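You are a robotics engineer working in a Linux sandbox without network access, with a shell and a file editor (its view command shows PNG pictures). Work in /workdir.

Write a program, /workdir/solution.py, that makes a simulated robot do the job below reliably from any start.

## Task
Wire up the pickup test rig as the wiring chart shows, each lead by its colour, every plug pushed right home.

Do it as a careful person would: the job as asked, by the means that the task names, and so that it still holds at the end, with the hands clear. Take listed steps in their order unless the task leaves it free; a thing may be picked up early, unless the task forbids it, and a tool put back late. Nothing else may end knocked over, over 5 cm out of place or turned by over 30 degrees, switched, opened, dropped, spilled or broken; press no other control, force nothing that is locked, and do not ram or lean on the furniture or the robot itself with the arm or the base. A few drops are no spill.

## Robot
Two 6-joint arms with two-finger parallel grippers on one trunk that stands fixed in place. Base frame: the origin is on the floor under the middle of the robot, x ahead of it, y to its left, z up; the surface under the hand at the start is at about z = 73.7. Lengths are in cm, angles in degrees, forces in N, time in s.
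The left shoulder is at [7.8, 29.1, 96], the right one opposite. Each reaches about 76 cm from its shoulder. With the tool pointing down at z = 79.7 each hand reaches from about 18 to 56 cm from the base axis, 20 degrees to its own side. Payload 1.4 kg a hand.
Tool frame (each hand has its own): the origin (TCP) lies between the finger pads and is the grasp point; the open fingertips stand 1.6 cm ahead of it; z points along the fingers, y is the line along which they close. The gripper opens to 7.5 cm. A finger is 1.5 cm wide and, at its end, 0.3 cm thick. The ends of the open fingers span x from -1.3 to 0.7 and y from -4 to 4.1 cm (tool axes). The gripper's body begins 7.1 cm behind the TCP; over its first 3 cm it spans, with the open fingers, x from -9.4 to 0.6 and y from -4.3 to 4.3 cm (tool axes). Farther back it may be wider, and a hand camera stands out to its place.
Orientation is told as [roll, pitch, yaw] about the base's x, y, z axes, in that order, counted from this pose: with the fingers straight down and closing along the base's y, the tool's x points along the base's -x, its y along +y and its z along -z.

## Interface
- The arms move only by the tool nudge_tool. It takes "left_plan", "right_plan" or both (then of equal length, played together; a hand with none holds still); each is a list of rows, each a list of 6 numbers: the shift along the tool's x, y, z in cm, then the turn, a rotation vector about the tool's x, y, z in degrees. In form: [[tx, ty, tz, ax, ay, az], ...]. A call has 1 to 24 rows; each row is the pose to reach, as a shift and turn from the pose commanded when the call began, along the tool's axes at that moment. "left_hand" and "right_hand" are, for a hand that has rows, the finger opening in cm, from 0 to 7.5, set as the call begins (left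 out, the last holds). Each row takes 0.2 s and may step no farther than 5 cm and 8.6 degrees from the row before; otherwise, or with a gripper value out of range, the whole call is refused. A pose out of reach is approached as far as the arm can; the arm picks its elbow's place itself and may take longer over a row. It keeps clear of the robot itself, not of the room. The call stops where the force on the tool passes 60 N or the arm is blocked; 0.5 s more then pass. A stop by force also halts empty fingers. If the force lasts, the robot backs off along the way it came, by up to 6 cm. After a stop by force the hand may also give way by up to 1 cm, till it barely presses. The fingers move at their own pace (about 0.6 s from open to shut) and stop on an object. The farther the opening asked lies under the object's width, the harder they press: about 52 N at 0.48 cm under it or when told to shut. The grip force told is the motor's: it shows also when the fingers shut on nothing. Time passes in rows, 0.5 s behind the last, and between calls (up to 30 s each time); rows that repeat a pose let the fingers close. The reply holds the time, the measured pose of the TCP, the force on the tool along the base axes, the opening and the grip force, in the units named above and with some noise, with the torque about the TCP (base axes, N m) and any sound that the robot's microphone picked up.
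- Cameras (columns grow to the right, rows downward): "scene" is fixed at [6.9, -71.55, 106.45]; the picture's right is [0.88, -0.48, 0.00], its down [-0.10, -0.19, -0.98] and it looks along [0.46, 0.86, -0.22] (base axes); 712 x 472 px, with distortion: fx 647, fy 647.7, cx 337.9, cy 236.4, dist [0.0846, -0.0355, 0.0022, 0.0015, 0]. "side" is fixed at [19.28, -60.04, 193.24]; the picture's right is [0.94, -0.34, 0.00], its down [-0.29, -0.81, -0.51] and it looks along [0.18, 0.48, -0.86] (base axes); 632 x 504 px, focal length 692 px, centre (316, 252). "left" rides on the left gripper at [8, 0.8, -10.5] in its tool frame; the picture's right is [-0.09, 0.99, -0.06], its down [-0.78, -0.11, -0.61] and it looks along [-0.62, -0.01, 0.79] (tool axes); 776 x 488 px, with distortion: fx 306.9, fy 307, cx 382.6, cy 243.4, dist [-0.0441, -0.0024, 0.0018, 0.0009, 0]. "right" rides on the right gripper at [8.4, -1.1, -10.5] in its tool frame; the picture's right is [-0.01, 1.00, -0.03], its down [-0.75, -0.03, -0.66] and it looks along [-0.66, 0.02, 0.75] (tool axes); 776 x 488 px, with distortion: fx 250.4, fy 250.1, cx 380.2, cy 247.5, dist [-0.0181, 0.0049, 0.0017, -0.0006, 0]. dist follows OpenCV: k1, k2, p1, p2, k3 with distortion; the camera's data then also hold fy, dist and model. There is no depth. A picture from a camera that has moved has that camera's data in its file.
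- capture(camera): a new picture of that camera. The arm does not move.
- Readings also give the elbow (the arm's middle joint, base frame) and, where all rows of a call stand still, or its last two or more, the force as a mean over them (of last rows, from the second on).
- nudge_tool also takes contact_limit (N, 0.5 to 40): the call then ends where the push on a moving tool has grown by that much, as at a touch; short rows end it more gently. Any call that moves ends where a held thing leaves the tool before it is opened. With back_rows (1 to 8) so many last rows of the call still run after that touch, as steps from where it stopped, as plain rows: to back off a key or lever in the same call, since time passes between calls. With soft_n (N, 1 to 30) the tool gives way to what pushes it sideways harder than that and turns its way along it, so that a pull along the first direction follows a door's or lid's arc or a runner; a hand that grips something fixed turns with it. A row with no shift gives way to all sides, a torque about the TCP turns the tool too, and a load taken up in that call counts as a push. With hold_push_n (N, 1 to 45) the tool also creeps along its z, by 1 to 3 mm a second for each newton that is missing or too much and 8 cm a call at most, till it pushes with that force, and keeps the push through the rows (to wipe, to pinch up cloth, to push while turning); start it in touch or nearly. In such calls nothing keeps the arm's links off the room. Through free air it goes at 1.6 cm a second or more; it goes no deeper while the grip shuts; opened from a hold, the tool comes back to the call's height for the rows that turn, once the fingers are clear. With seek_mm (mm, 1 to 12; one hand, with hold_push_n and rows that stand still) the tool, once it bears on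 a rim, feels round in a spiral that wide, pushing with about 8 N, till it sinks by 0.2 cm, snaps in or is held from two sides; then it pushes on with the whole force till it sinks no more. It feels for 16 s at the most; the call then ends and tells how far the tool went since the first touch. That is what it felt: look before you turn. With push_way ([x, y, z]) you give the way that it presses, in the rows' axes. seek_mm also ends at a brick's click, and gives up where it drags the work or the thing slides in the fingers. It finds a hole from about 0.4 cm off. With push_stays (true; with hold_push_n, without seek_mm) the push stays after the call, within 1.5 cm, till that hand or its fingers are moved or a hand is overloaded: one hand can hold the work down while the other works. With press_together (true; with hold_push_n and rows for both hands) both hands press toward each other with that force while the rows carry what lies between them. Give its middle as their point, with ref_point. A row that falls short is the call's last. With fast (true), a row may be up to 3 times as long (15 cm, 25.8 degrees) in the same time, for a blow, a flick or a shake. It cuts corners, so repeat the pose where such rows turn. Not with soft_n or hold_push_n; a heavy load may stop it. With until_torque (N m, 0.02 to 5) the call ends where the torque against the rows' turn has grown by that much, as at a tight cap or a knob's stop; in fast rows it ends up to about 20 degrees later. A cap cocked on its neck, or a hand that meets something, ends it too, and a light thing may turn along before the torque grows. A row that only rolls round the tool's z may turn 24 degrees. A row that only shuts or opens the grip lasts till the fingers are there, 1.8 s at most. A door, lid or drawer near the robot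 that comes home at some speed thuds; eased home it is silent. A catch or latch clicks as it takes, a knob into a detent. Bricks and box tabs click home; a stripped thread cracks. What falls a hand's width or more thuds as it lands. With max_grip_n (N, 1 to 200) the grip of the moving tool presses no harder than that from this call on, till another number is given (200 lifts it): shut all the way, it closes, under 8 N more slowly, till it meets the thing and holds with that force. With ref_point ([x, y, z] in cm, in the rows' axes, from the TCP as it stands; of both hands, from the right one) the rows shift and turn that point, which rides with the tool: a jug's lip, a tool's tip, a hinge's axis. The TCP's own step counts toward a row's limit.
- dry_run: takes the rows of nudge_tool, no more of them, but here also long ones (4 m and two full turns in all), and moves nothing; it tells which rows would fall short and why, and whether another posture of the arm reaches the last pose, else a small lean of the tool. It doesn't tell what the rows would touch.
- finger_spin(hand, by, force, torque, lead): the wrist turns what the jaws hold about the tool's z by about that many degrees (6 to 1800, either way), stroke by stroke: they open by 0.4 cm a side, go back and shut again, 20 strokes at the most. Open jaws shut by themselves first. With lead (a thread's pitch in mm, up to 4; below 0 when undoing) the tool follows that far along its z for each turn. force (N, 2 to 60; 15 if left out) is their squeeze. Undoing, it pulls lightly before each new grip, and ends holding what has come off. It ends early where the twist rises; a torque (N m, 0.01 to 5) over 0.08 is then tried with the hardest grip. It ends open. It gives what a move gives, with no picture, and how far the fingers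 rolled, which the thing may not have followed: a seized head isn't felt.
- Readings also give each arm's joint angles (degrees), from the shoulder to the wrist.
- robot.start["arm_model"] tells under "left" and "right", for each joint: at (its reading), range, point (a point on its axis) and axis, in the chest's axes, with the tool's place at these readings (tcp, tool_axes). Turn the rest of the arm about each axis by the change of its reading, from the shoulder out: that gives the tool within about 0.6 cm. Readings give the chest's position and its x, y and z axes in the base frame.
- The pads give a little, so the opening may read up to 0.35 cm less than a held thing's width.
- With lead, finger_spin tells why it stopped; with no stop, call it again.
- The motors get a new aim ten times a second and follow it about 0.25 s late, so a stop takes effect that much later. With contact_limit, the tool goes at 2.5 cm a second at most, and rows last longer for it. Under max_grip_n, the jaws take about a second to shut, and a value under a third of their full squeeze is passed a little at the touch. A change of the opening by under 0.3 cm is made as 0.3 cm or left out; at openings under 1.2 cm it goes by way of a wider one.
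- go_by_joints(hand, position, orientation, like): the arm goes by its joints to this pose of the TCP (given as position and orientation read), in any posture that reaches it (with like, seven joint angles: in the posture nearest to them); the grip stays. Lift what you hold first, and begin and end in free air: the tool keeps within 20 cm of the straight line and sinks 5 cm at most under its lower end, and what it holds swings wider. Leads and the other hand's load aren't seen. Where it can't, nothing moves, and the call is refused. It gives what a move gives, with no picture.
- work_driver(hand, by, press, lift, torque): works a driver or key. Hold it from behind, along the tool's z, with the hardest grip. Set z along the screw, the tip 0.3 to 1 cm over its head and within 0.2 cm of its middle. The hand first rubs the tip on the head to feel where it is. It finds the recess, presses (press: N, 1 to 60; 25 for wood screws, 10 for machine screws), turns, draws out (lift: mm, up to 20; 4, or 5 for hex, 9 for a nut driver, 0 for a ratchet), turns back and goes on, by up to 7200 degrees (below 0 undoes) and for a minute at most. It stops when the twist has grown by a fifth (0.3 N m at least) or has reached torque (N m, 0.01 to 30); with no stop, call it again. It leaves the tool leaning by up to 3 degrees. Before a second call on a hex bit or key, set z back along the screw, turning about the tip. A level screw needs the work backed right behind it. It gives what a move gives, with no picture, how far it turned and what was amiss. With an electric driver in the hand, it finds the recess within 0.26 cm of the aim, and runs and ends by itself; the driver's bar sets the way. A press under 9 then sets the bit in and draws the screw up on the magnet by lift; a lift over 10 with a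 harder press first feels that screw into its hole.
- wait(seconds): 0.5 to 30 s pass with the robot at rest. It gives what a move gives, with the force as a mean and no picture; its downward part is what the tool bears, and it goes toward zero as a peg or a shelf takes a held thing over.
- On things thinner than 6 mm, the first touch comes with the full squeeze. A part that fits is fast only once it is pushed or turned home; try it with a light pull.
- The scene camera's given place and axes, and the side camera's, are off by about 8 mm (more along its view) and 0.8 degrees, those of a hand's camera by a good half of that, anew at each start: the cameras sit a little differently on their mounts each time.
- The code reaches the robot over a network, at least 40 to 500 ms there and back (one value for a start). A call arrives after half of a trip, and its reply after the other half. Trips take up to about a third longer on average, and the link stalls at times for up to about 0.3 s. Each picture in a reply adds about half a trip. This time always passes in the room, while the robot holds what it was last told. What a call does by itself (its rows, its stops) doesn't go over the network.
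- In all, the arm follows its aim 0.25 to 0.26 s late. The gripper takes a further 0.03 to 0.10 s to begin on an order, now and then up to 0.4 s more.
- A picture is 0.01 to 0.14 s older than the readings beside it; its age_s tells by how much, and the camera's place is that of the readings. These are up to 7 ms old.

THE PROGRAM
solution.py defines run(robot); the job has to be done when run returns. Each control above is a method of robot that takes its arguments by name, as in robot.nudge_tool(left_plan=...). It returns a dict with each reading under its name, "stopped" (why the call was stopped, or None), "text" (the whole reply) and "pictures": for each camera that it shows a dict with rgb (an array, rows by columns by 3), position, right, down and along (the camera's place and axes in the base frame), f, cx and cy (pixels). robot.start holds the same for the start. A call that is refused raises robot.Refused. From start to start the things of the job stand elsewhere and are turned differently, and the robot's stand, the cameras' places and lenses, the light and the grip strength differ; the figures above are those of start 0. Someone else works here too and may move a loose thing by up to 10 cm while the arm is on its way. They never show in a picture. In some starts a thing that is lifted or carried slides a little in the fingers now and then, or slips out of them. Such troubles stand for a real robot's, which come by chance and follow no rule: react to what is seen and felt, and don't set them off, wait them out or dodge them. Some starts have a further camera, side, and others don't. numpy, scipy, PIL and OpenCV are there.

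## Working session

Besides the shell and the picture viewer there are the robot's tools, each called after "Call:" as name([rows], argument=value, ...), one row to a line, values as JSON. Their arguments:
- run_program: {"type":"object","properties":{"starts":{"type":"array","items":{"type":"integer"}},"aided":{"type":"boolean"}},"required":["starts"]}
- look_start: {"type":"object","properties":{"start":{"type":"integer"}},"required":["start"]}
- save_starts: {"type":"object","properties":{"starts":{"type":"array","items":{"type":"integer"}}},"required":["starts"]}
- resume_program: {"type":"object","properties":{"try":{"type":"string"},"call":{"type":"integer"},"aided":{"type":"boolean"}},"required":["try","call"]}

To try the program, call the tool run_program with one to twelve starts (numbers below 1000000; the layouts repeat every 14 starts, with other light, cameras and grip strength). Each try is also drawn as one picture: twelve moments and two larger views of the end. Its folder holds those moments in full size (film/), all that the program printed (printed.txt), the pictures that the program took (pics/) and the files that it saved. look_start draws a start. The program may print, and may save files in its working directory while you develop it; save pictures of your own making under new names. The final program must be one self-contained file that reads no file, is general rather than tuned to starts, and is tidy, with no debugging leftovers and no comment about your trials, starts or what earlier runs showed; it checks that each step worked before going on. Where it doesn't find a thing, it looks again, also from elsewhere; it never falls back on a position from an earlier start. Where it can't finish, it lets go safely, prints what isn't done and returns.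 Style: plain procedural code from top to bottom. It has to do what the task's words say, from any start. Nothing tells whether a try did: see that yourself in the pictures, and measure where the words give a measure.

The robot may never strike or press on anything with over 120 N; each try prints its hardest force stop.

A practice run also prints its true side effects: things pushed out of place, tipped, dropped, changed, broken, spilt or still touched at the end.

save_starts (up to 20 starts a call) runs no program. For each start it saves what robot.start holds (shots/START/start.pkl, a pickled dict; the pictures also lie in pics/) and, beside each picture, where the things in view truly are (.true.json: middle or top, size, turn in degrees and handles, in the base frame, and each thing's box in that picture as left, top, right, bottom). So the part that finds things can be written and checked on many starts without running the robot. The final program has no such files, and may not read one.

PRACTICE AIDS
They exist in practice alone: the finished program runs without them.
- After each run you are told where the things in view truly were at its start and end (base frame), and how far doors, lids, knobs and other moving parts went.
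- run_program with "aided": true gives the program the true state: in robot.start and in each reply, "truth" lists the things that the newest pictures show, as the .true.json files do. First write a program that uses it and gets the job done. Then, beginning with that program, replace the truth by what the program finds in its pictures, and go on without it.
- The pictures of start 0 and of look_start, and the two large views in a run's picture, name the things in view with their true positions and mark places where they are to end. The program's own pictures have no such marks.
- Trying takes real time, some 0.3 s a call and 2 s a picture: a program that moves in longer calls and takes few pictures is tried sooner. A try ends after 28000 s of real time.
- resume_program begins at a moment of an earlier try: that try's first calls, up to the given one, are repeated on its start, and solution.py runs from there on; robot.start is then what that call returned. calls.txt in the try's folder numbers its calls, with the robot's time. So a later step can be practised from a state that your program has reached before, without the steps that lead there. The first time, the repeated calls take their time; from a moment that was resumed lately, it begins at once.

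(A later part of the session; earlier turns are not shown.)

```bash
cd /workdir && wc -l src/*.py tools/*.py && cat src/10_motion.py src/20_camera.py
```

```text
   237 src/10_motion.py
    88 src/20_camera.py
   178 src/30_rig.py
   171 src/40_plugs.py
   246 src/50_travel.py
   243 src/60_grasp.py
    46 src/65_held.py
   314 src/70_insert.py
    11 tools/build.py
    25 tools/colfit.py
    11 tools/crop.py
    16 tools/detrep.py
    23 tools/dettest.py
    74 tools/dev.py
    27 tools/drydata.py
     7 tools/ed.py
    22 tools/gaptest.py
    28 tools/heldtest.py
    26 tools/lib.py
     5 tools/m180.py
    17 tools/mkheld.py
    14 tools/mont.py
     6 tools/pics.py
    18 tools/pushes.py
    18 tools/rigtest.py
    27 tools/steps.py
  1898 total
import cv2
import numpy as np
from scipy.optimize import least_squares
from scipy.spatial.transform import Rotation

UP = np.array([0.0, 0.0, 1.0])
DOWNWARD = np.diag([-1.0, 1.0, -1.0])
STIFFNESS = np.array([80.0, 80.0, 80.0, 10.0, 10.0, 10.0])
DEAD_BAND = np.radians([0.35, 0.5, -0.45, 0.5, 0.45, 0.4])
MAX_LAG = np.radians([3, 3, 3, 8, 8, 8])
FINGERTIP = (0.5, 0.17, 1.6)
FINGER = [(0.5, 0, 1.6), (0.5, 0.3, 1.6), (-0.5, 0, 1.6), (0.6, 0, -6.5), (0.6, 2.9, -5), (0.6, 2.6, -6.5),
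          (-8, 0, -6), (-8, 2.6, -6)]
MOUNT_SPREAD = np.array([0.5, 0.5, 0.5, 0.008, 0.008, 0.008])
ARM_SPREAD = np.r_[np.radians([1, 1, 1, 3, 3, 3]), 0.4, 0.4, 0.4]
ARM_SAG = np.r_[np.radians([0, 0.45, 0.8, 0, 0, 0]), 0.45, 0, 0.15]
CAMERA_PLAY = np.array([0.1, 0.1, 0.1, 0.003, 0.003, 0.003])

SOCKETS = ["BRIDGE", "MIDDLE", "NECK", "A", "B", "C", "selector OUT", "IN", "tuner OUT", "INPUT", "PHONES"]
SOCKET_GAPS = np.array([6.0, 6.0, 12.0, 4.7, 4.7, 5.9, 10.0, 5.4, 10.3, 8.0])
SOCKET_HEIGHT = 4.2
SMALL_PLUG = {"radius": 0.55, "half": 1.4, "pin": 1.4, "pin_radius": 0.175, "hold": -0.55}
LARGE_PLUG = {"radius": 0.7, "half": 1.7, "pin": 3.0, "pin_radius": 0.315, "hold": -0.9}
BOOT_LENGTH, BOOT_RADIUS = 1.0, 0.33
PLUGS = {"red": SMALL_PLUG, "yellow": SMALL_PLUG, "green": SMALL_PLUG, "blue": LARGE_PLUG, "white": LARGE_PLUG}
TINTS = {"red": (2, -1, -1), "yellow": (1.2, 0.8, -2), "green": (-1.5, 2, -0.5), "blue": (-1.7, -0.3, 2)}
CORD_RADIUS = 0.22
CELL, FACE_CELL, PATCH = 0.1, 0.05, 11
MIN_SCORE = 0.1
PLUG_TILT = 35
HOVER, CARRY = 4.5, 7.5
TOE = np.array([0.5, 0.0, 1.6])
LOOK_OPENING, PASS_OPENING = 3.8, 2.8
STANDOFF, RUN_UP = 0.6, 2.0
FLEX, MAX_BEND = 0.031, 0.44
ENTRY_PUSH, MAX_PUSH = 17, 44
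SEARCH_PATTERN = [(0, 0), (0, 0.2), (0, -0.2), (0.2, 0), (-0.2, 0), (0, 0.4), (0, -0.4)]
BENCH_GUESS, TRUNK_FRONT = 74.0, 16.5
MAP_CORNER, MAP_SIZE = np.array([-20.0, -110.0]), (1200, 2200)
WIRING = [("white", "tuner OUT", "INPUT"), ("blue", "selector OUT", "IN"),
          ("red", "NECK", "A"), ("yellow", "MIDDLE", "B"), ("green", "BRIDGE", "C")]


# ---------------------------------------------------------------- geometry

def frame(rotation, position):
    result = np.eye(4)
    result[:3, :3], result[:3, 3] = rotation, position
    return result


def spin(vector):
    return cv2.Rodrigues(np.asarray(vector, float))[0]


def turn_of(rotation):
    return Rotation.from_matrix(rotation).as_rotvec()


def unit(vector):
    return vector / np.linalg.norm(vector, axis=-1, keepdims=True)


def apply(pose, points):
    return np.asarray(points, float) @ pose[:3, :3].T + pose[:3, 3]


def shifted(pose, shift):
    return frame(pose[:3, :3], pose[:3, 3] + shift)


def heading(yaw):
    return np.stack([np.cos(yaw), np.sin(yaw), 0.0 * yaw], -1)


def wrap(angle):
    return (angle + np.pi) % (2 * np.pi) - np.pi


def ramp(value, low, high):
    return np.clip((value - low) / (high - low), 0, 1)


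def hand_pose(place, yaw=0.0, tilt=0.0, point=(0, 0, 0), roll=0.0):
    """Tool pose with a tool point at a place and the fingers tilted ahead by degrees."""
    rotation = spin(UP * yaw) @ spin(np.radians([roll, 0, 0])) @ spin(np.radians([0, -tilt, 0])) @ DOWNWARD
    return frame(rotation, place - rotation @ np.asarray(point, float))


# ---------------------------------------------------------------- arms

def read_pose(reply, name):
    rotation = Rotation.from_euler("xyz", reply[name + "_orientation"], degrees=True).as_matrix()
    return frame(rotation @ DOWNWARD, reply[name + "_position"])


def make_arm(robot, name):
    start = robot.start
    model, picture = start["arm_model"][name], start["pictures"][name]
    point, axis = np.array(model["point"]), np.array(model["axis"])
    wrist = point[6] + axis[6] * ((point[5] - point[6]) @ axis[6])
    tool = read_pose(start, name)
    lens_axes = Rotation.from_matrix(np.array([picture["right"], picture["down"], picture["along"]]).T)
    arm = {
        "robot": robot, "name": name, "side": 1 if name == "left" else -1,
        "base": np.r_[point[0, :2], point[1, 2]] + start["chest position"],
        "shoulder": np.linalg.norm((point[1] - point[0])[:2]),
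        "links": np.linalg.norm([point[3] - point[1], point[4] - point[3], wrist - point[4]], axis=1),
        "wrist": np.array(model["tool_axes"]) @ (wrist - model["tcp"]),
        "offsets": np.zeros(6), "shift": np.zeros(3), "load": [], "parked": False, "adrift": False,
        "snaps": 0, "error": np.zeros(3),
        "mount": np.linalg.inv(tool) @ frame(lens_axes.as_matrix(), picture["position"]),
        "focal": np.array([picture["f"], picture.get("fy", picture["f"])]),
        "centre": np.array([picture["cx"], picture["cy"]]),
        "dist": np.array(picture.get("dist", np.zeros(5)), float),
        "size": picture["rgb"].shape[:2],
    }
    arm["given_mount"] = arm["mount"]
    take_readings(arm, start)
    arm["aim"] = arm["first_joints"] = arm["joints"]
    limits = np.radians(np.array(model["range"]).T - model["at"])[:, [0, 1, 3, 4, 5, 6]] + arm["joints"]
    limits[:, [0, 4, 5]] = np.outer([-0.5, 0.5], np.ptp(limits[:, [0, 4, 5]], axis=0))
    arm["limits"] = limits
    return arm


def take_readings(arm, reply):
    arm["joints"] = inverse(arm, read_pose(reply, arm["name"]))
    arm["opening"] = reply[arm["name"] + "_gripper_width"]
    arm["angles"] = reply[arm["name"] + "_joint angles"]
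    arm["snaps"] += "snap" in reply["text"]
    arm["force"] = np.array(reply[arm["name"] + "_force"])


def forward(arm, joints):
    lean, swivel = np.cumsum(joints[1:4]), spin(UP * joints[0])
    rotation = swivel @ spin([0, lean[2], 0]) @ spin([joints[4], 0, 0]) @ spin(UP * joints[5])
    wrist = swivel @ [arm["shoulder"] + arm["links"] @ np.sin(lean), 0, arm["links"] @ np.cos(lean)]
    return frame(rotation, arm["base"] + wrist - rotation @ arm["wrist"])


def inverse(arm, pose):
    """Joint angles for a tool pose; the elbow comes out straight where it is too far."""
    upper, fore, last = arm["links"]
    wrist = apply(pose, arm["wrist"]) - arm["base"]
    swivel = np.arctan2(wrist[1], wrist[0])
    rotation = spin(-UP * swivel) @ pose[:3, :3]
    lean = np.arctan2(rotation[0, 2], rotation[2, 2]) % (2 * np.pi)
    out = np.hypot(wrist[0], wrist[1]) - arm["shoulder"] - last * np.sin(lean)
    up = wrist[2] - last * np.cos(lean)
    elbow = np.arccos(np.clip((out ** 2 + up ** 2 - upper ** 2 - fore ** 2) / (2 * upper * fore), -1, 1))
    shoulder = np.arctan2(out, up) - np.arctan2(fore * np.sin(elbow), upper + fore * np.cos(elbow))
    return np.array([swivel, shoulder, elbow, lean - shoulder - elbow,
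                     -np.arcsin(rotation[1, 2]), np.arctan2(rotation[1, 0], rotation[1, 1])])


def true_pose(arm, joints):
    return shifted(forward(arm, joints + arm["offsets"]), arm["shift"])


def joints_for(arm, pose):
    return inverse(arm, shifted(pose, -arm["shift"])) - arm["offsets"]


def rows_between(arm, origin, path):
    back, rows, turn = np.linalg.inv(forward(arm, origin)), [], np.zeros(3)
    for joints in path:
        step = back @ forward(arm, joints)
        short = np.degrees(turn_of(step[:3, :3]))
        turn = short if np.linalg.norm(short - turn) <= 180 else short - 360 * unit(short)
        rows.append(np.r_[step[:3, 3], turn].tolist())
    return rows


def subdivide(arm, origin, goal, stride=4.0):
    """Even joint steps from origin to goal, each short enough for one row."""
    count = 1
    while True:
        path = list(np.linspace(origin, goal, count + 1))
        rows = np.array([rows_between(arm, a, [b])[0] for a, b in zip(path, path[1:])])
        excess = max(np.linalg.norm(rows[:, :3], axis=1).max() / stride,
                     np.linalg.norm(rows[:, 3:], axis=1).max() / 8.0)
        if excess <= 1:
            return path[1:]
        count = int(np.ceil(count * excess))


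def play(arm, path, opening=None):
    """One call's worth of joint steps. False where the arm was stopped or fell short."""
    grip = {} if opening is None else {arm["name"] + "_hand": float(opening)}
    reply = arm["robot"].nudge_tool(**{arm["name"] + "_plan": rows_between(arm, arm["aim"], path)}, **grip)
    take_readings(arm, reply)
    arm["aim"], arm["parked"] = path[-1], False
    if "heard" in reply["text"]: print("  HEARD", [l for l in reply["text"].split("\n") if "heard" in l])  #D
    if reply["stopped"] or "out of reach" in reply["text"]:
        print("SHORT", arm["name"], reply["stopped"], [l[:150] for l in reply["text"].split("\n") if "out of reach" in l])  #D
        arm["aim"], arm["adrift"] = arm["joints"], True
        return False
    return True


def move(arm, waypoints, opening=None, stride=4.0, pressing=False, rows=24):
    """Go through joint waypoints, so many rows a call. Unless pressing, turn back where something holds the hand."""
    path = [arm["aim"]]
    for goal in waypoints:
        path += subdivide(arm, path[-1], goal, stride)
    for first in range(1, len(path), rows):
        if not play(arm, path[first:first + rows], opening):
            return False
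        if not pressing and (np.abs(arm["joints"] - arm["aim"]) > MAX_LAG).any():
            print("NOTE held back", arm["force"], np.degrees(arm["joints"] - arm["aim"]))  #D
            lags = [(np.abs(joints - arm["joints"]) / MAX_LAG).sum() for joints in path[:first + rows]]
            move(arm, [path[max(np.argmin(lags) - 1, 0)]], pressing=True)
            arm["adrift"] = True
            return False
    return True


def settle(arm):
    """A stop leaves the commanded pose unknown, so command the pose that the arm has."""
    pose = forward(arm, arm["joints"])
    angles = Rotation.from_matrix(pose[:3, :3] @ DOWNWARD).as_euler("xyz", degrees=True)
    try:
        reply = arm["robot"].go_by_joints(hand=arm["name"], position=pose[:3, 3].tolist(),
                                          orientation=angles.tolist(), like=list(arm["angles"]))
    except arm["robot"].Refused:
        print("  SETTLE refused")  #D
        return
    arm["aim"], arm["adrift"] = arm["joints"], bool(reply["stopped"])
    take_readings(arm, reply)
    print("  settled", np.degrees(arm["aim"] - arm["joints"]), reply["stopped"])  #D


def dither(joints):
    """A dying wiggle that leaves every joint in the middle of its friction band."""
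    return [joints + DEAD_BAND * size for size in (0, 3, -2.6, 2.2, -1.8, 1.5, -1.2, 0.9, -0.6, 0)]


# ---------------------------------------------------------------- hand cameras

def project(arm, camera, points):
    """Pixels of points for a camera pose; what is far out of view lands off the picture."""
    local = (np.asarray(points, float) - camera[:3, 3]) @ camera[:3, :3]
    depth = np.maximum(local[..., 2], 1e-3)
    x, y = np.clip(local[..., 0] / depth, -3, 3), np.clip(local[..., 1] / depth, -3, 3)
    k1, k2, p1, p2, k3 = arm["dist"]
    square = x * x + y * y
    radial = 1 + square * (k1 + square * (k2 + square * k3))
    bent = np.stack([x * radial + 2 * p1 * x * y + p2 * (square + 2 * x * x),
                     y * radial + 2 * p2 * x * y + p1 * (square + 2 * y * y)], -1)
    unfolded = (square < 8) & (1 + square * (3 * k1 + square * (5 * k2 + 7 * k3 * square)) > 0.1)
    return np.where(unfolded[..., None], bent * arm["focal"] + arm["centre"], -1000.0)


def sample(image, pixels):
    grid = np.asarray(pixels, np.float32)
    flat = grid.reshape(-1, grid.shape[-2], 2)
    return cv2.remap(image, flat, None, cv2.INTER_LINEAR).reshape(grid.shape[:-1] + image.shape[2:])


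def finger_corners(side, opening):
    inner = side * opening / 2
    return np.array([[x, inner + side * y, z] for x, y, z in FINGER])


def unblocked(arm, opening, margin=3):
    """Mask of the pixels that the hand's own gripper leaves free."""
    blocked = np.zeros(arm["size"], np.uint8)
    body = [[x, y, z] for x in (-9.4, 0.6) for y in (-5.2, 5.2) for z in (-6.3, -12)]
    for corners in (finger_corners(1, opening), finger_corners(-1, opening), np.array(body)):
        pixels = project(arm, arm["mount"], np.linspace(corners[:, None], corners[None], 5).reshape(-1, 3))
        pixels = pixels[pixels[:, 0] > -1000]
        cv2.fillConvexPoly(blocked, cv2.convexHull(pixels.round().astype(np.int32)), 1)
    return 1 - cv2.dilate(blocked, np.ones((2 * margin + 1, 2 * margin + 1))).astype(np.float32)


def look(arm):
    rgb = arm["robot"].capture(camera=arm["name"])["pictures"][arm["name"]]["rgb"]
    return {"arm": arm, "rgb": np.asarray(rgb), "joints": arm["joints"], "opening": arm["opening"]}


def camera_of(view):
    return true_pose(view["arm"], view["joints"]) @ view["arm"]["mount"]


def find_fingertip(arm, brightness, y):
    """Pixel of the end of the finger at tool y: the far end of a dark wedge."""
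    across, along = np.meshgrid(np.arange(-2, 2, 0.015), np.arange(-1.5, 5, 0.025))
    pixels = project(arm, arm["mount"], np.stack([np.full_like(along, FINGERTIP[0]), y + across, along], -1))
    patch = sample(brightness, pixels)
    dark = np.percentile(patch, 4)
    level = dark + 0.35 * (np.percentile(patch, 60) - dark)
    for _ in range(2):
        parts = cv2.connectedComponents((patch <= level).astype(np.uint8))[1]
        rows, columns = np.nonzero(parts == 1 + np.argmax(np.bincount(parts[0], minlength=2)[1:]))
        row, column = rows.max(), round(columns[rows >= rows.max() - 3].mean())
        level = (dark + np.median(patch[row:row + 20, max(column - 15, 0):column + 15])) / 2
    return pixels[row, column]


def fingertip_error(arm):
    x, y, z = FINGERTIP
    half = arm["tips_opening"] / 2 + y
    return (project(arm, arm["mount"], [[x, half, z], [x, -half, z]]) - arm["tips"]).ravel()


def set_mount(arm, change):
    given = arm["given_mount"]
    arm["mount"] = frame(spin(change[3:]) @ given[:3, :3], given[:3, 3] + change[:3])


def calibrate_mount(arm, views):
    """Correct the camera's place on the hand by where it sees the open fingertips."""
    brightness = np.max([view["rgb"].mean(2, dtype=np.float32) for view in views], 0)
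    arm["tips_opening"] = views[0]["opening"]
    arm["tips"] = np.array([find_fingertip(arm, brightness, side * arm["tips_opening"] / 2) for side in (1, -1)])

    def errors(change):
        set_mount(arm, change * MOUNT_SPREAD)
        return np.r_[fingertip_error(arm) / 0.2, change]

    fit = least_squares(errors, np.zeros(6))
    arm["fit"] = np.r_[fit.x, np.zeros(9)]
    return np.abs(errors(fit.x)).max() < 4.5
```

```bash
cd /workdir && cat src/70_insert.py
```

```text
def pin_frame(arm, grip):
    """Pin frame of a plug just gripped, taking it to lie flat on the bench."""
    up = unit(true_pose(arm, arm["joints"])[2, :3] * [1, 0, 1])
    ahead = np.cross([0, 1, 0], up)
    return frame(np.array([ahead, [0, 1, 0], up]).T, TOE + up * grip["radius"] + ahead * ((arm["load"][0] - TOE) @ ahead))


def pin_pose(rig, socket, pin, shift):
    """Tool pose that holds the pin square to the rig, its tip at a shift from the socket's mouth."""
    return frame(rig["pose"][:3, :3], socket_place(rig, socket, shift)) @ np.linalg.inv(pin)


def pin_seen(rig, socket, pin, view):
    """Where the pin's tip is from the socket's mouth, by a picture.
    Where the picture doesn't tell, the joints do, less the error that they showed last."""
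    arm, camera = view["arm"], locate_camera(rig, socket, view)
    if camera is not None:
        seen = camera @ np.linalg.inv(arm["mount"]) @ pin
        arm["error"] = (seen - np.linalg.inv(rig["pose"]) @ true_pose(arm, view["joints"]) @ pin)[:3, 3]
    DEBUG("tip", rig, socket, pin_felt(rig, arm, socket, pin), view, pin, camera is None)  #D
    return pin_felt(rig, arm, socket, pin)


def pin_felt(rig, arm, socket, pin):
    """Where the pin's tip is from the socket's mouth, by the joints."""
    tip = (np.linalg.inv(rig["pose"]) @ true_pose(arm, arm["joints"]) @ pin)[:3, 3]
    return tip + arm["error"] - rig["sockets"][SOCKETS.index(socket)]


# ---------------------------------------------------------------- plugging in

def bend_per_newton(rig, arm, pose):
    """How far the soft joints give for each newton that they push squarely at the rig."""
    joints = joints_for(arm, pose)
    levers = np.array([true_pose(arm, joints + step)[:3, 3] - pose[:3, 3] for step in np.eye(6) * 1e-4]) / 1e-2
    return levers @ rig["pose"][:3, 0] / STIFFNESS


def strength(rig, arm, pose):
    """The hardest push at the rig that the joints can hold in a pose."""
    joints, bend = joints_for(arm, pose), bend_per_newton(rig, arm, pose)
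    return max((force for force in range(MAX_PUSH + 1)
                if np.abs(bend).max() * force < MAX_BEND and in_range(arm, joints + bend * force, 1)), default=0)


def press(rig, arm, socket, pin, aim, depths, forces, count):
    """Go from one depth and push to another, the aim running ahead of the hand by what the joints give."""
    poses = [pin_pose(rig, socket, pin, aim + [depth, 0, 0]) for depth in np.linspace(*depths, count + 1)]
    path = [joints_for(arm, pose) + bend_per_newton(rig, arm, pose) * force
            for pose, force in zip(poses, np.linspace(*forces, count + 1))]
    return move(arm, path[1:], pressing=True)


def show_plug(rig, arm, socket, grip, pin):
    """Bring the held plug before a socket, seeing it against three backgrounds on the way. Gives the pictures."""
    dipped = pin_pose(rig, socket, pin @ frame(spin([0, -0.45, 0]), np.zeros(3)), (-8.5, 0, 0))
    if not travel(rig, arm, dipped):
        return None
    views = [look(arm)]
    for shift in ((-6.5, 0, 0), (-STANDOFF - RUN_UP, 0, 0)):
        if not (holding(arm, grip) and move(arm, [joints_for(arm, pin_pose(rig, socket, pin, shift))] * 2)):
            return None
        views.append(look(arm))
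    return views


def line_up(rig, arm, socket, pin, target):
    """Bring the pin to just before the socket, always by the same run-up, so that friction repeats itself.
    Gives the shift that has to be added to the arm's aim here, or None."""
    aim = np.r_[0, target] - arm["error"]
    for attempt in range(5):
        start = pin_pose(rig, socket, pin, aim + [-STANDOFF - RUN_UP, 0, 0])
        if not move(arm, dither(joints_for(arm, start)) + line(arm, start, rig["pose"][:3, 0] * RUN_UP, 10)):
            return None
        miss = pin_seen(rig, socket, pin, look(arm)) - [-STANDOFF, *target]
        if attempt == 4 or np.linalg.norm(miss[1:]) < 0.06 + 0.02 * attempt:
            return aim - miss * [1, 0, 0]
        aim = aim - miss * (1 if attempt < 2 else 0.6)


def enter(rig, arm, socket, length, pin, aim):
    """Push the lined-up pin lightly at the socket. Where it doesn't go in, draw it back and give False."""
    limit = min(ENTRY_PUSH, strength(rig, arm, pin_pose(rig, socket, pin, aim)))
    depth, force = 0.5, 0.0
    fine = press(rig, arm, socket, pin, aim, (-STANDOFF, depth), (0, 0), 9)
    while fine:
        reached = pin_felt(rig, arm, socket, pin)[0] - FLEX * force
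        DEBUG("push", rig, socket, force, reached, pin_felt(rig, arm, socket, pin), arm)  #D
        if force >= limit or (force > 11 and reached < 0.25):
            press(rig, arm, socket, pin, aim, (depth, reached), (force, 0), 6)
            if reached > 0.4 * length:
                return True
            break
        further = np.clip(reached + 0.6, depth, length)
        harder = min(force + (1.5 if further > depth + 0.25 else 3.5), limit)
        fine = press(rig, arm, socket, pin, aim, (depth, further), (force, harder), 4)
        depth, force = further, harder
    move(arm, line(arm, true_pose(arm, arm["aim"]), -rig["pose"][:3, 0] * 2.5, 6), pressing=True)
    print("    back", pin_felt(rig, arm, socket, pin))  #D
    if pin_felt(rig, arm, socket, pin)[0] < -0.4:
        return False
    move(arm, [arm["joints"]], pressing=True)
    return True


def insert(rig, arm, socket, grip):
    """Carry the plug just gripped to a socket and leave it standing in it, or else put it back where it lay."""
    colour, flat_pin = grip["plug"]["colour"], pin_frame(arm, grip)
    arm["error"] = np.zeros(3)
    DEBUG("held", colour)  #D
    for target in SEARCH_PATTERN:
        views = show_plug(rig, arm, socket, grip, flat_pin)
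        if views is None:
            break
        pin = see_pin(views, colour, flat_pin)
        DEBUG("pin", rig, socket, views, flat_pin, pin)  #D
        for view in views[1:]:
            pin_seen(rig, socket, pin, view)
        aim = line_up(rig, arm, socket, pin, target)
        if aim is not None and holding(arm, grip) and enter(rig, arm, socket, PLUGS[colour]["pin"], pin, aim):
            arm["load"], rig["plugged"][socket] = [], colour
            set_fingers(arm, PASS_OPENING)
            move(arm, line(arm, true_pose(arm, arm["aim"]), UP * 4 - rig["pose"][:3, 0] * 1.5, 5))
            return
    if holding(arm, grip):
        lay_down(rig, arm, grip["plug"], grip)
    arm["load"] = []


def plug_gap(rig, socket):
    """By how much the plug in a socket is seen to be short of home; None where no plug is seen in it."""
    arm, colour = rig["faces"][socket]["arm"], rig["plugged"][socket]
    if not travel(rig, arm, hand_pose(socket_place(rig, socket, (-3.8, 0, 5)), rig["yaw"], 20, TOE), PASS_OPENING):
        return rig["gaps"].get(socket, 0.3 * PLUGS[colour]["pin"])
    view = look(arm)
    note_bench(rig, flatten(view, rig))
    gap = see_gap(rig, socket, view)
    DEBUG("gap", rig, socket, colour, gap, view)  #D
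    return gap


def see_gap(rig, socket, view):
    """By how much a picture shows the plug in a socket to be short of home; None where it shows no plug there."""
    arm, colour = view["arm"], rig["plugged"][socket]
    shape, mouth = PLUGS[colour], rig["sockets"][SOCKETS.index(socket)]
    camera = locate_camera(rig, socket, view)
    camera = np.linalg.inv(rig["pose"]) @ camera_of(view) if camera is None else camera
    y, x = np.meshgrid(np.arange(-1.6, 1.6, 0.06), np.arange(-9, 1.5, 0.06))
    grid = mouth + np.stack([x, y, 0 * x], -1)
    maps = colour_maps(sample(view["rgb"], project(arm, camera, grid)), arm["bench_colour"])
    own, dark = maps[colour], maps["dark"]
    sights, axis, fits = unit(grid - camera[:3, 3]), np.array([1.0, 0, 0]), []
    for gap in np.arange(-0.3, 0.8 * shape["pin"], 0.04):
        for aside in (-0.2, 0, 0.2):
            origin = mouth + [-gap - shape["half"], aside, 0] - camera[:3, 3]
            cord, boot, barrel, _ = draw_plug(sights, origin, axis, shape, 0.08)
            behind = cover(sights, origin, axis, -shape["half"] - BOOT_LENGTH, 0, shape["radius"], 0.08)
            behind *= np.maximum(1 - barrel - cord, 0)
            rear = barrel * (x < -gap - 2 * shape["half"] + 1.3)
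            score = np.average(own - dark, weights=rear) - np.average(own, weights=behind) + np.average(dark, weights=boot)
            fits.append((score, gap, np.average(own, weights=barrel)))
    score, gap, share = max(fits)
    view["score"] = (score, share)  #D
    return gap if score > 0.35 and share > 0.35 else None


def strong_holds(rig, arm, socket, depth):
    """Pin frames for gripping a plug that stands in a socket, each with its hardest push, the best first.
    The flatter the hand lies behind the plug, and the more it leans aside, the less the wrist has to bear."""
    shape, holds = PLUGS[rig["plugged"][socket]], []
    held = np.array([shape["hold"] - shape["half"] - shape["pin"], 0, 0])
    for tilt in (45, 52, 57, 61):
        for roll in (0, 20, -20, 35, -35, 45, -45, 55, -55):
            pin = np.linalg.inv(hand_pose(held, 0, tilt, (0, 0, 0.5), roll))
            away = spin(np.radians([roll, 0, 0])) @ [-1.5, 0, 3.5]
            poses = [pin_pose(rig, socket, pin, shift) for shift in (away + [depth, 0, 0], [depth, 0, 0], [shape["pin"], 0, 0])]
            stops = [joints_for(arm, pose) for pose in poses]
            if all(in_range(arm, joints, 1) and clearance(rig, arm, joints, PASS_OPENING, socket) > 0.3 for joints in stops):
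                force = strength(rig, arm, poses[-1])
                holds.append({"pin": pin, "away": away, "force": force, "worth": force - 0.1 * abs(roll)})
                holds[-1]["tag"] = (tilt, roll, force)  #D
    return sorted(holds, key=lambda hold: -hold["worth"])


def push_home(rig, socket, gap, choice):
    """Grip the plug that stands in a socket and push harder and harder until it snaps home."""
    arm, length = rig["faces"][socket]["arm"], PLUGS[rig["plugged"][socket]]["pin"]
    seat = np.array([length - gap, 0, 0])
    holds = strong_holds(rig, arm, socket, seat[0])
    hold = next((hold for hold in holds[choice:] + holds[:choice]
                 if travel(rig, arm, pin_pose(rig, socket, hold["pin"], seat + hold["away"]), PASS_OPENING)), None)
    if hold is None or not move(arm, dither(arm["aim"])):
        return
    print("  hold", hold["tag"])  #D
    pin, away = hold["pin"], hold["away"]
    arm["error"] = np.zeros(3)
    aim = seat + away - pin_seen(rig, socket, pin, look(arm))
    start = pin_pose(rig, socket, pin, aim + seat + away)
    if move(arm, line(arm, start, -rig["pose"][:3, :3] @ away, 7)) and set_fingers(arm, 0) and arm["opening"] > 0.6:
        snaps, force = arm["snaps"], 12
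        DEBUG("push", rig, socket, 0, 0, pin_felt(rig, arm, socket, pin), arm)  #D
        fine = press(rig, arm, socket, pin, aim, (seat[0], length), (0, force), 5)
        limit = hold["force"]
        while fine and force < limit:
            if arm["snaps"] > snaps:
                limit = min(limit, force + 3)
            harder = min(force + 3, limit)
            fine, force = press(rig, arm, socket, pin, aim, (length, length), (force, harder), 2), harder
            DEBUG("push", rig, socket, force, 0, pin_felt(rig, arm, socket, pin), arm)  #D
        if fine:
            press(rig, arm, socket, pin, aim, (length, length), (force, 0), 8)
    set_fingers(arm, PASS_OPENING)
    move(arm, line(arm, true_pose(arm, arm["aim"]), rig["pose"][:3, :3] @ away, 5))


def secure(rig, socket, snaps):
    """See how a plug stands in its socket, and push it until it is heard and seen to be home."""
    arm = rig["faces"][socket]["arm"]
    for attempt in range(4):
        gap = rig["gaps"][socket] = plug_gap(rig, socket)
        if gap is None:
            colour = rig["plugged"].pop(socket)
            rig["loose"].insert(0, {"colour": colour, "place": socket_place(rig, socket, (-6, 0, 0)), "yaw": 0, "score": 1})
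            del rig["gaps"][socket]
            break
        if gap < (0.18 if arm["snaps"] > snaps or socket in rig["home"] else 0.05 if attempt else -1):
            rig["home"].add(socket)
            return
        if attempt < 3:
            push_home(rig, socket, gap, 2 * attempt)
    rig["home"].discard(socket)


# ---------------------------------------------------------------- the job

def first_feasible(rig, steps):
    """Bring a hand over the first of the steps that it can get to, and give that step."""
    for step in steps[:5]:
        DEBUG("plan", step)  #D
        if hover(rig, step["arm"], step["at"], step["grip"]):
            return step
    return None


def take_step(rig, step):
    """Pick a lead up as planned, and shift it or plug it in. Tells whether it was picked up."""
    arm, plug = step["arm"], step["plug"]
    slack = 0.08 if "socket" in step or len(earlier_steps(rig, plug)) < 2 else 2
    rig["steps"].append({"colour": plug["colour"], "place": plug["place"], "key": step["key"],
                         "goal": step.get("spot", plug)["place"]})
    grip = pick(rig, arm, step["at"], step["grip"], slack)
    if grip is None:
        return False
    snaps = arm["snaps"]
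    if "spot" in step:
        lay_down(rig, arm, step["spot"], grip)
    else:
        insert(rig, arm, step["socket"], grip)
    rig["loose"] = [other for other in rig["loose"] if other is not plug]
    if step.get("socket") in rig["plugged"]:
        secure(rig, step["socket"], snaps)
    else:
        place = step["spot"]["rest"] if grip["kind"] == "drag" else true_pose(arm, arm["joints"])[:3, 3]
        rig["loose"].insert(0, dict(plug, place=place))
    return True


def wire_lead(rig, colour, ends):
    moves, rig["steps"] = 0, []
    for attempt in range(16):
        sockets = [socket for socket in ends if socket not in rig["plugged"]]
        if not sockets:
            return
        anchor = next((socket for socket in ends if socket in rig["plugged"]), None)
        DEBUG("step", rig, colour, attempt)  #D
        plugs = search(rig, colour, len(sockets), 0.0) or search(rig, colour, len(sockets), 0.7)
        step = first_feasible(rig, next_steps(rig, plugs, sockets, anchor, moves))
        if step is None:
            print("  no plan", len(plugs))  #D
            return
        if take_step(rig, step):
            moves = 0 if "socket" in step else moves + 1


def wire_rig(rig):
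    """Wire the leads, the short ones first so that none is caught under a long one, look every plug over, and go round again for what is amiss."""
    for _ in range(3):
        for colour, *ends in WIRING:
            wire_lead(rig, colour, ends)
        DEBUG("step", rig, "check", 0)  #D
        for socket in sorted(rig["plugged"], key=SOCKETS.index, reverse=True):
            secure(rig, socket, rig["faces"][socket]["arm"]["snaps"])
        if len(rig["home"]) == 2 * len(WIRING):
            return


def run(robot):
    left, right = make_arm(robot, "left"), make_arm(robot, "right")
    left["other"], right["other"] = right, left
    guess = np.array([50, 0, BENCH_GUESS + SOCKET_HEIGHT])
    rig = {"arms": [left, right], "pose": frame(np.eye(3), guess), "yaw": 0.0, "bench": BENCH_GUESS,
           "sockets": socket_places(SOCKET_GAPS), "fit": np.r_[guess, np.zeros(12)],
           "clutter": np.full(MAP_SIZE, 0.1, np.float32),
           "faces": {}, "loose": [], "steps": [], "plugged": {}, "gaps": {}, "home": set()}
    views = []
    if RESUME: rig = DEBUG("resume", robot)  #D
    if RESUME or all(survey(rig, arm, views) for arm in rig["arms"]):
        wire_rig(rig)
    for arm in rig["arms"]:
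        park(rig, arm)
    DEBUG("end", rig)  #D
    missing = [f"{colour} plug in {socket}" for colour, *ends in WIRING for socket in ends if socket not in rig["home"]]
    print("Not done: " + ", ".join(missing) if missing else "All ten plugs are home.")
```

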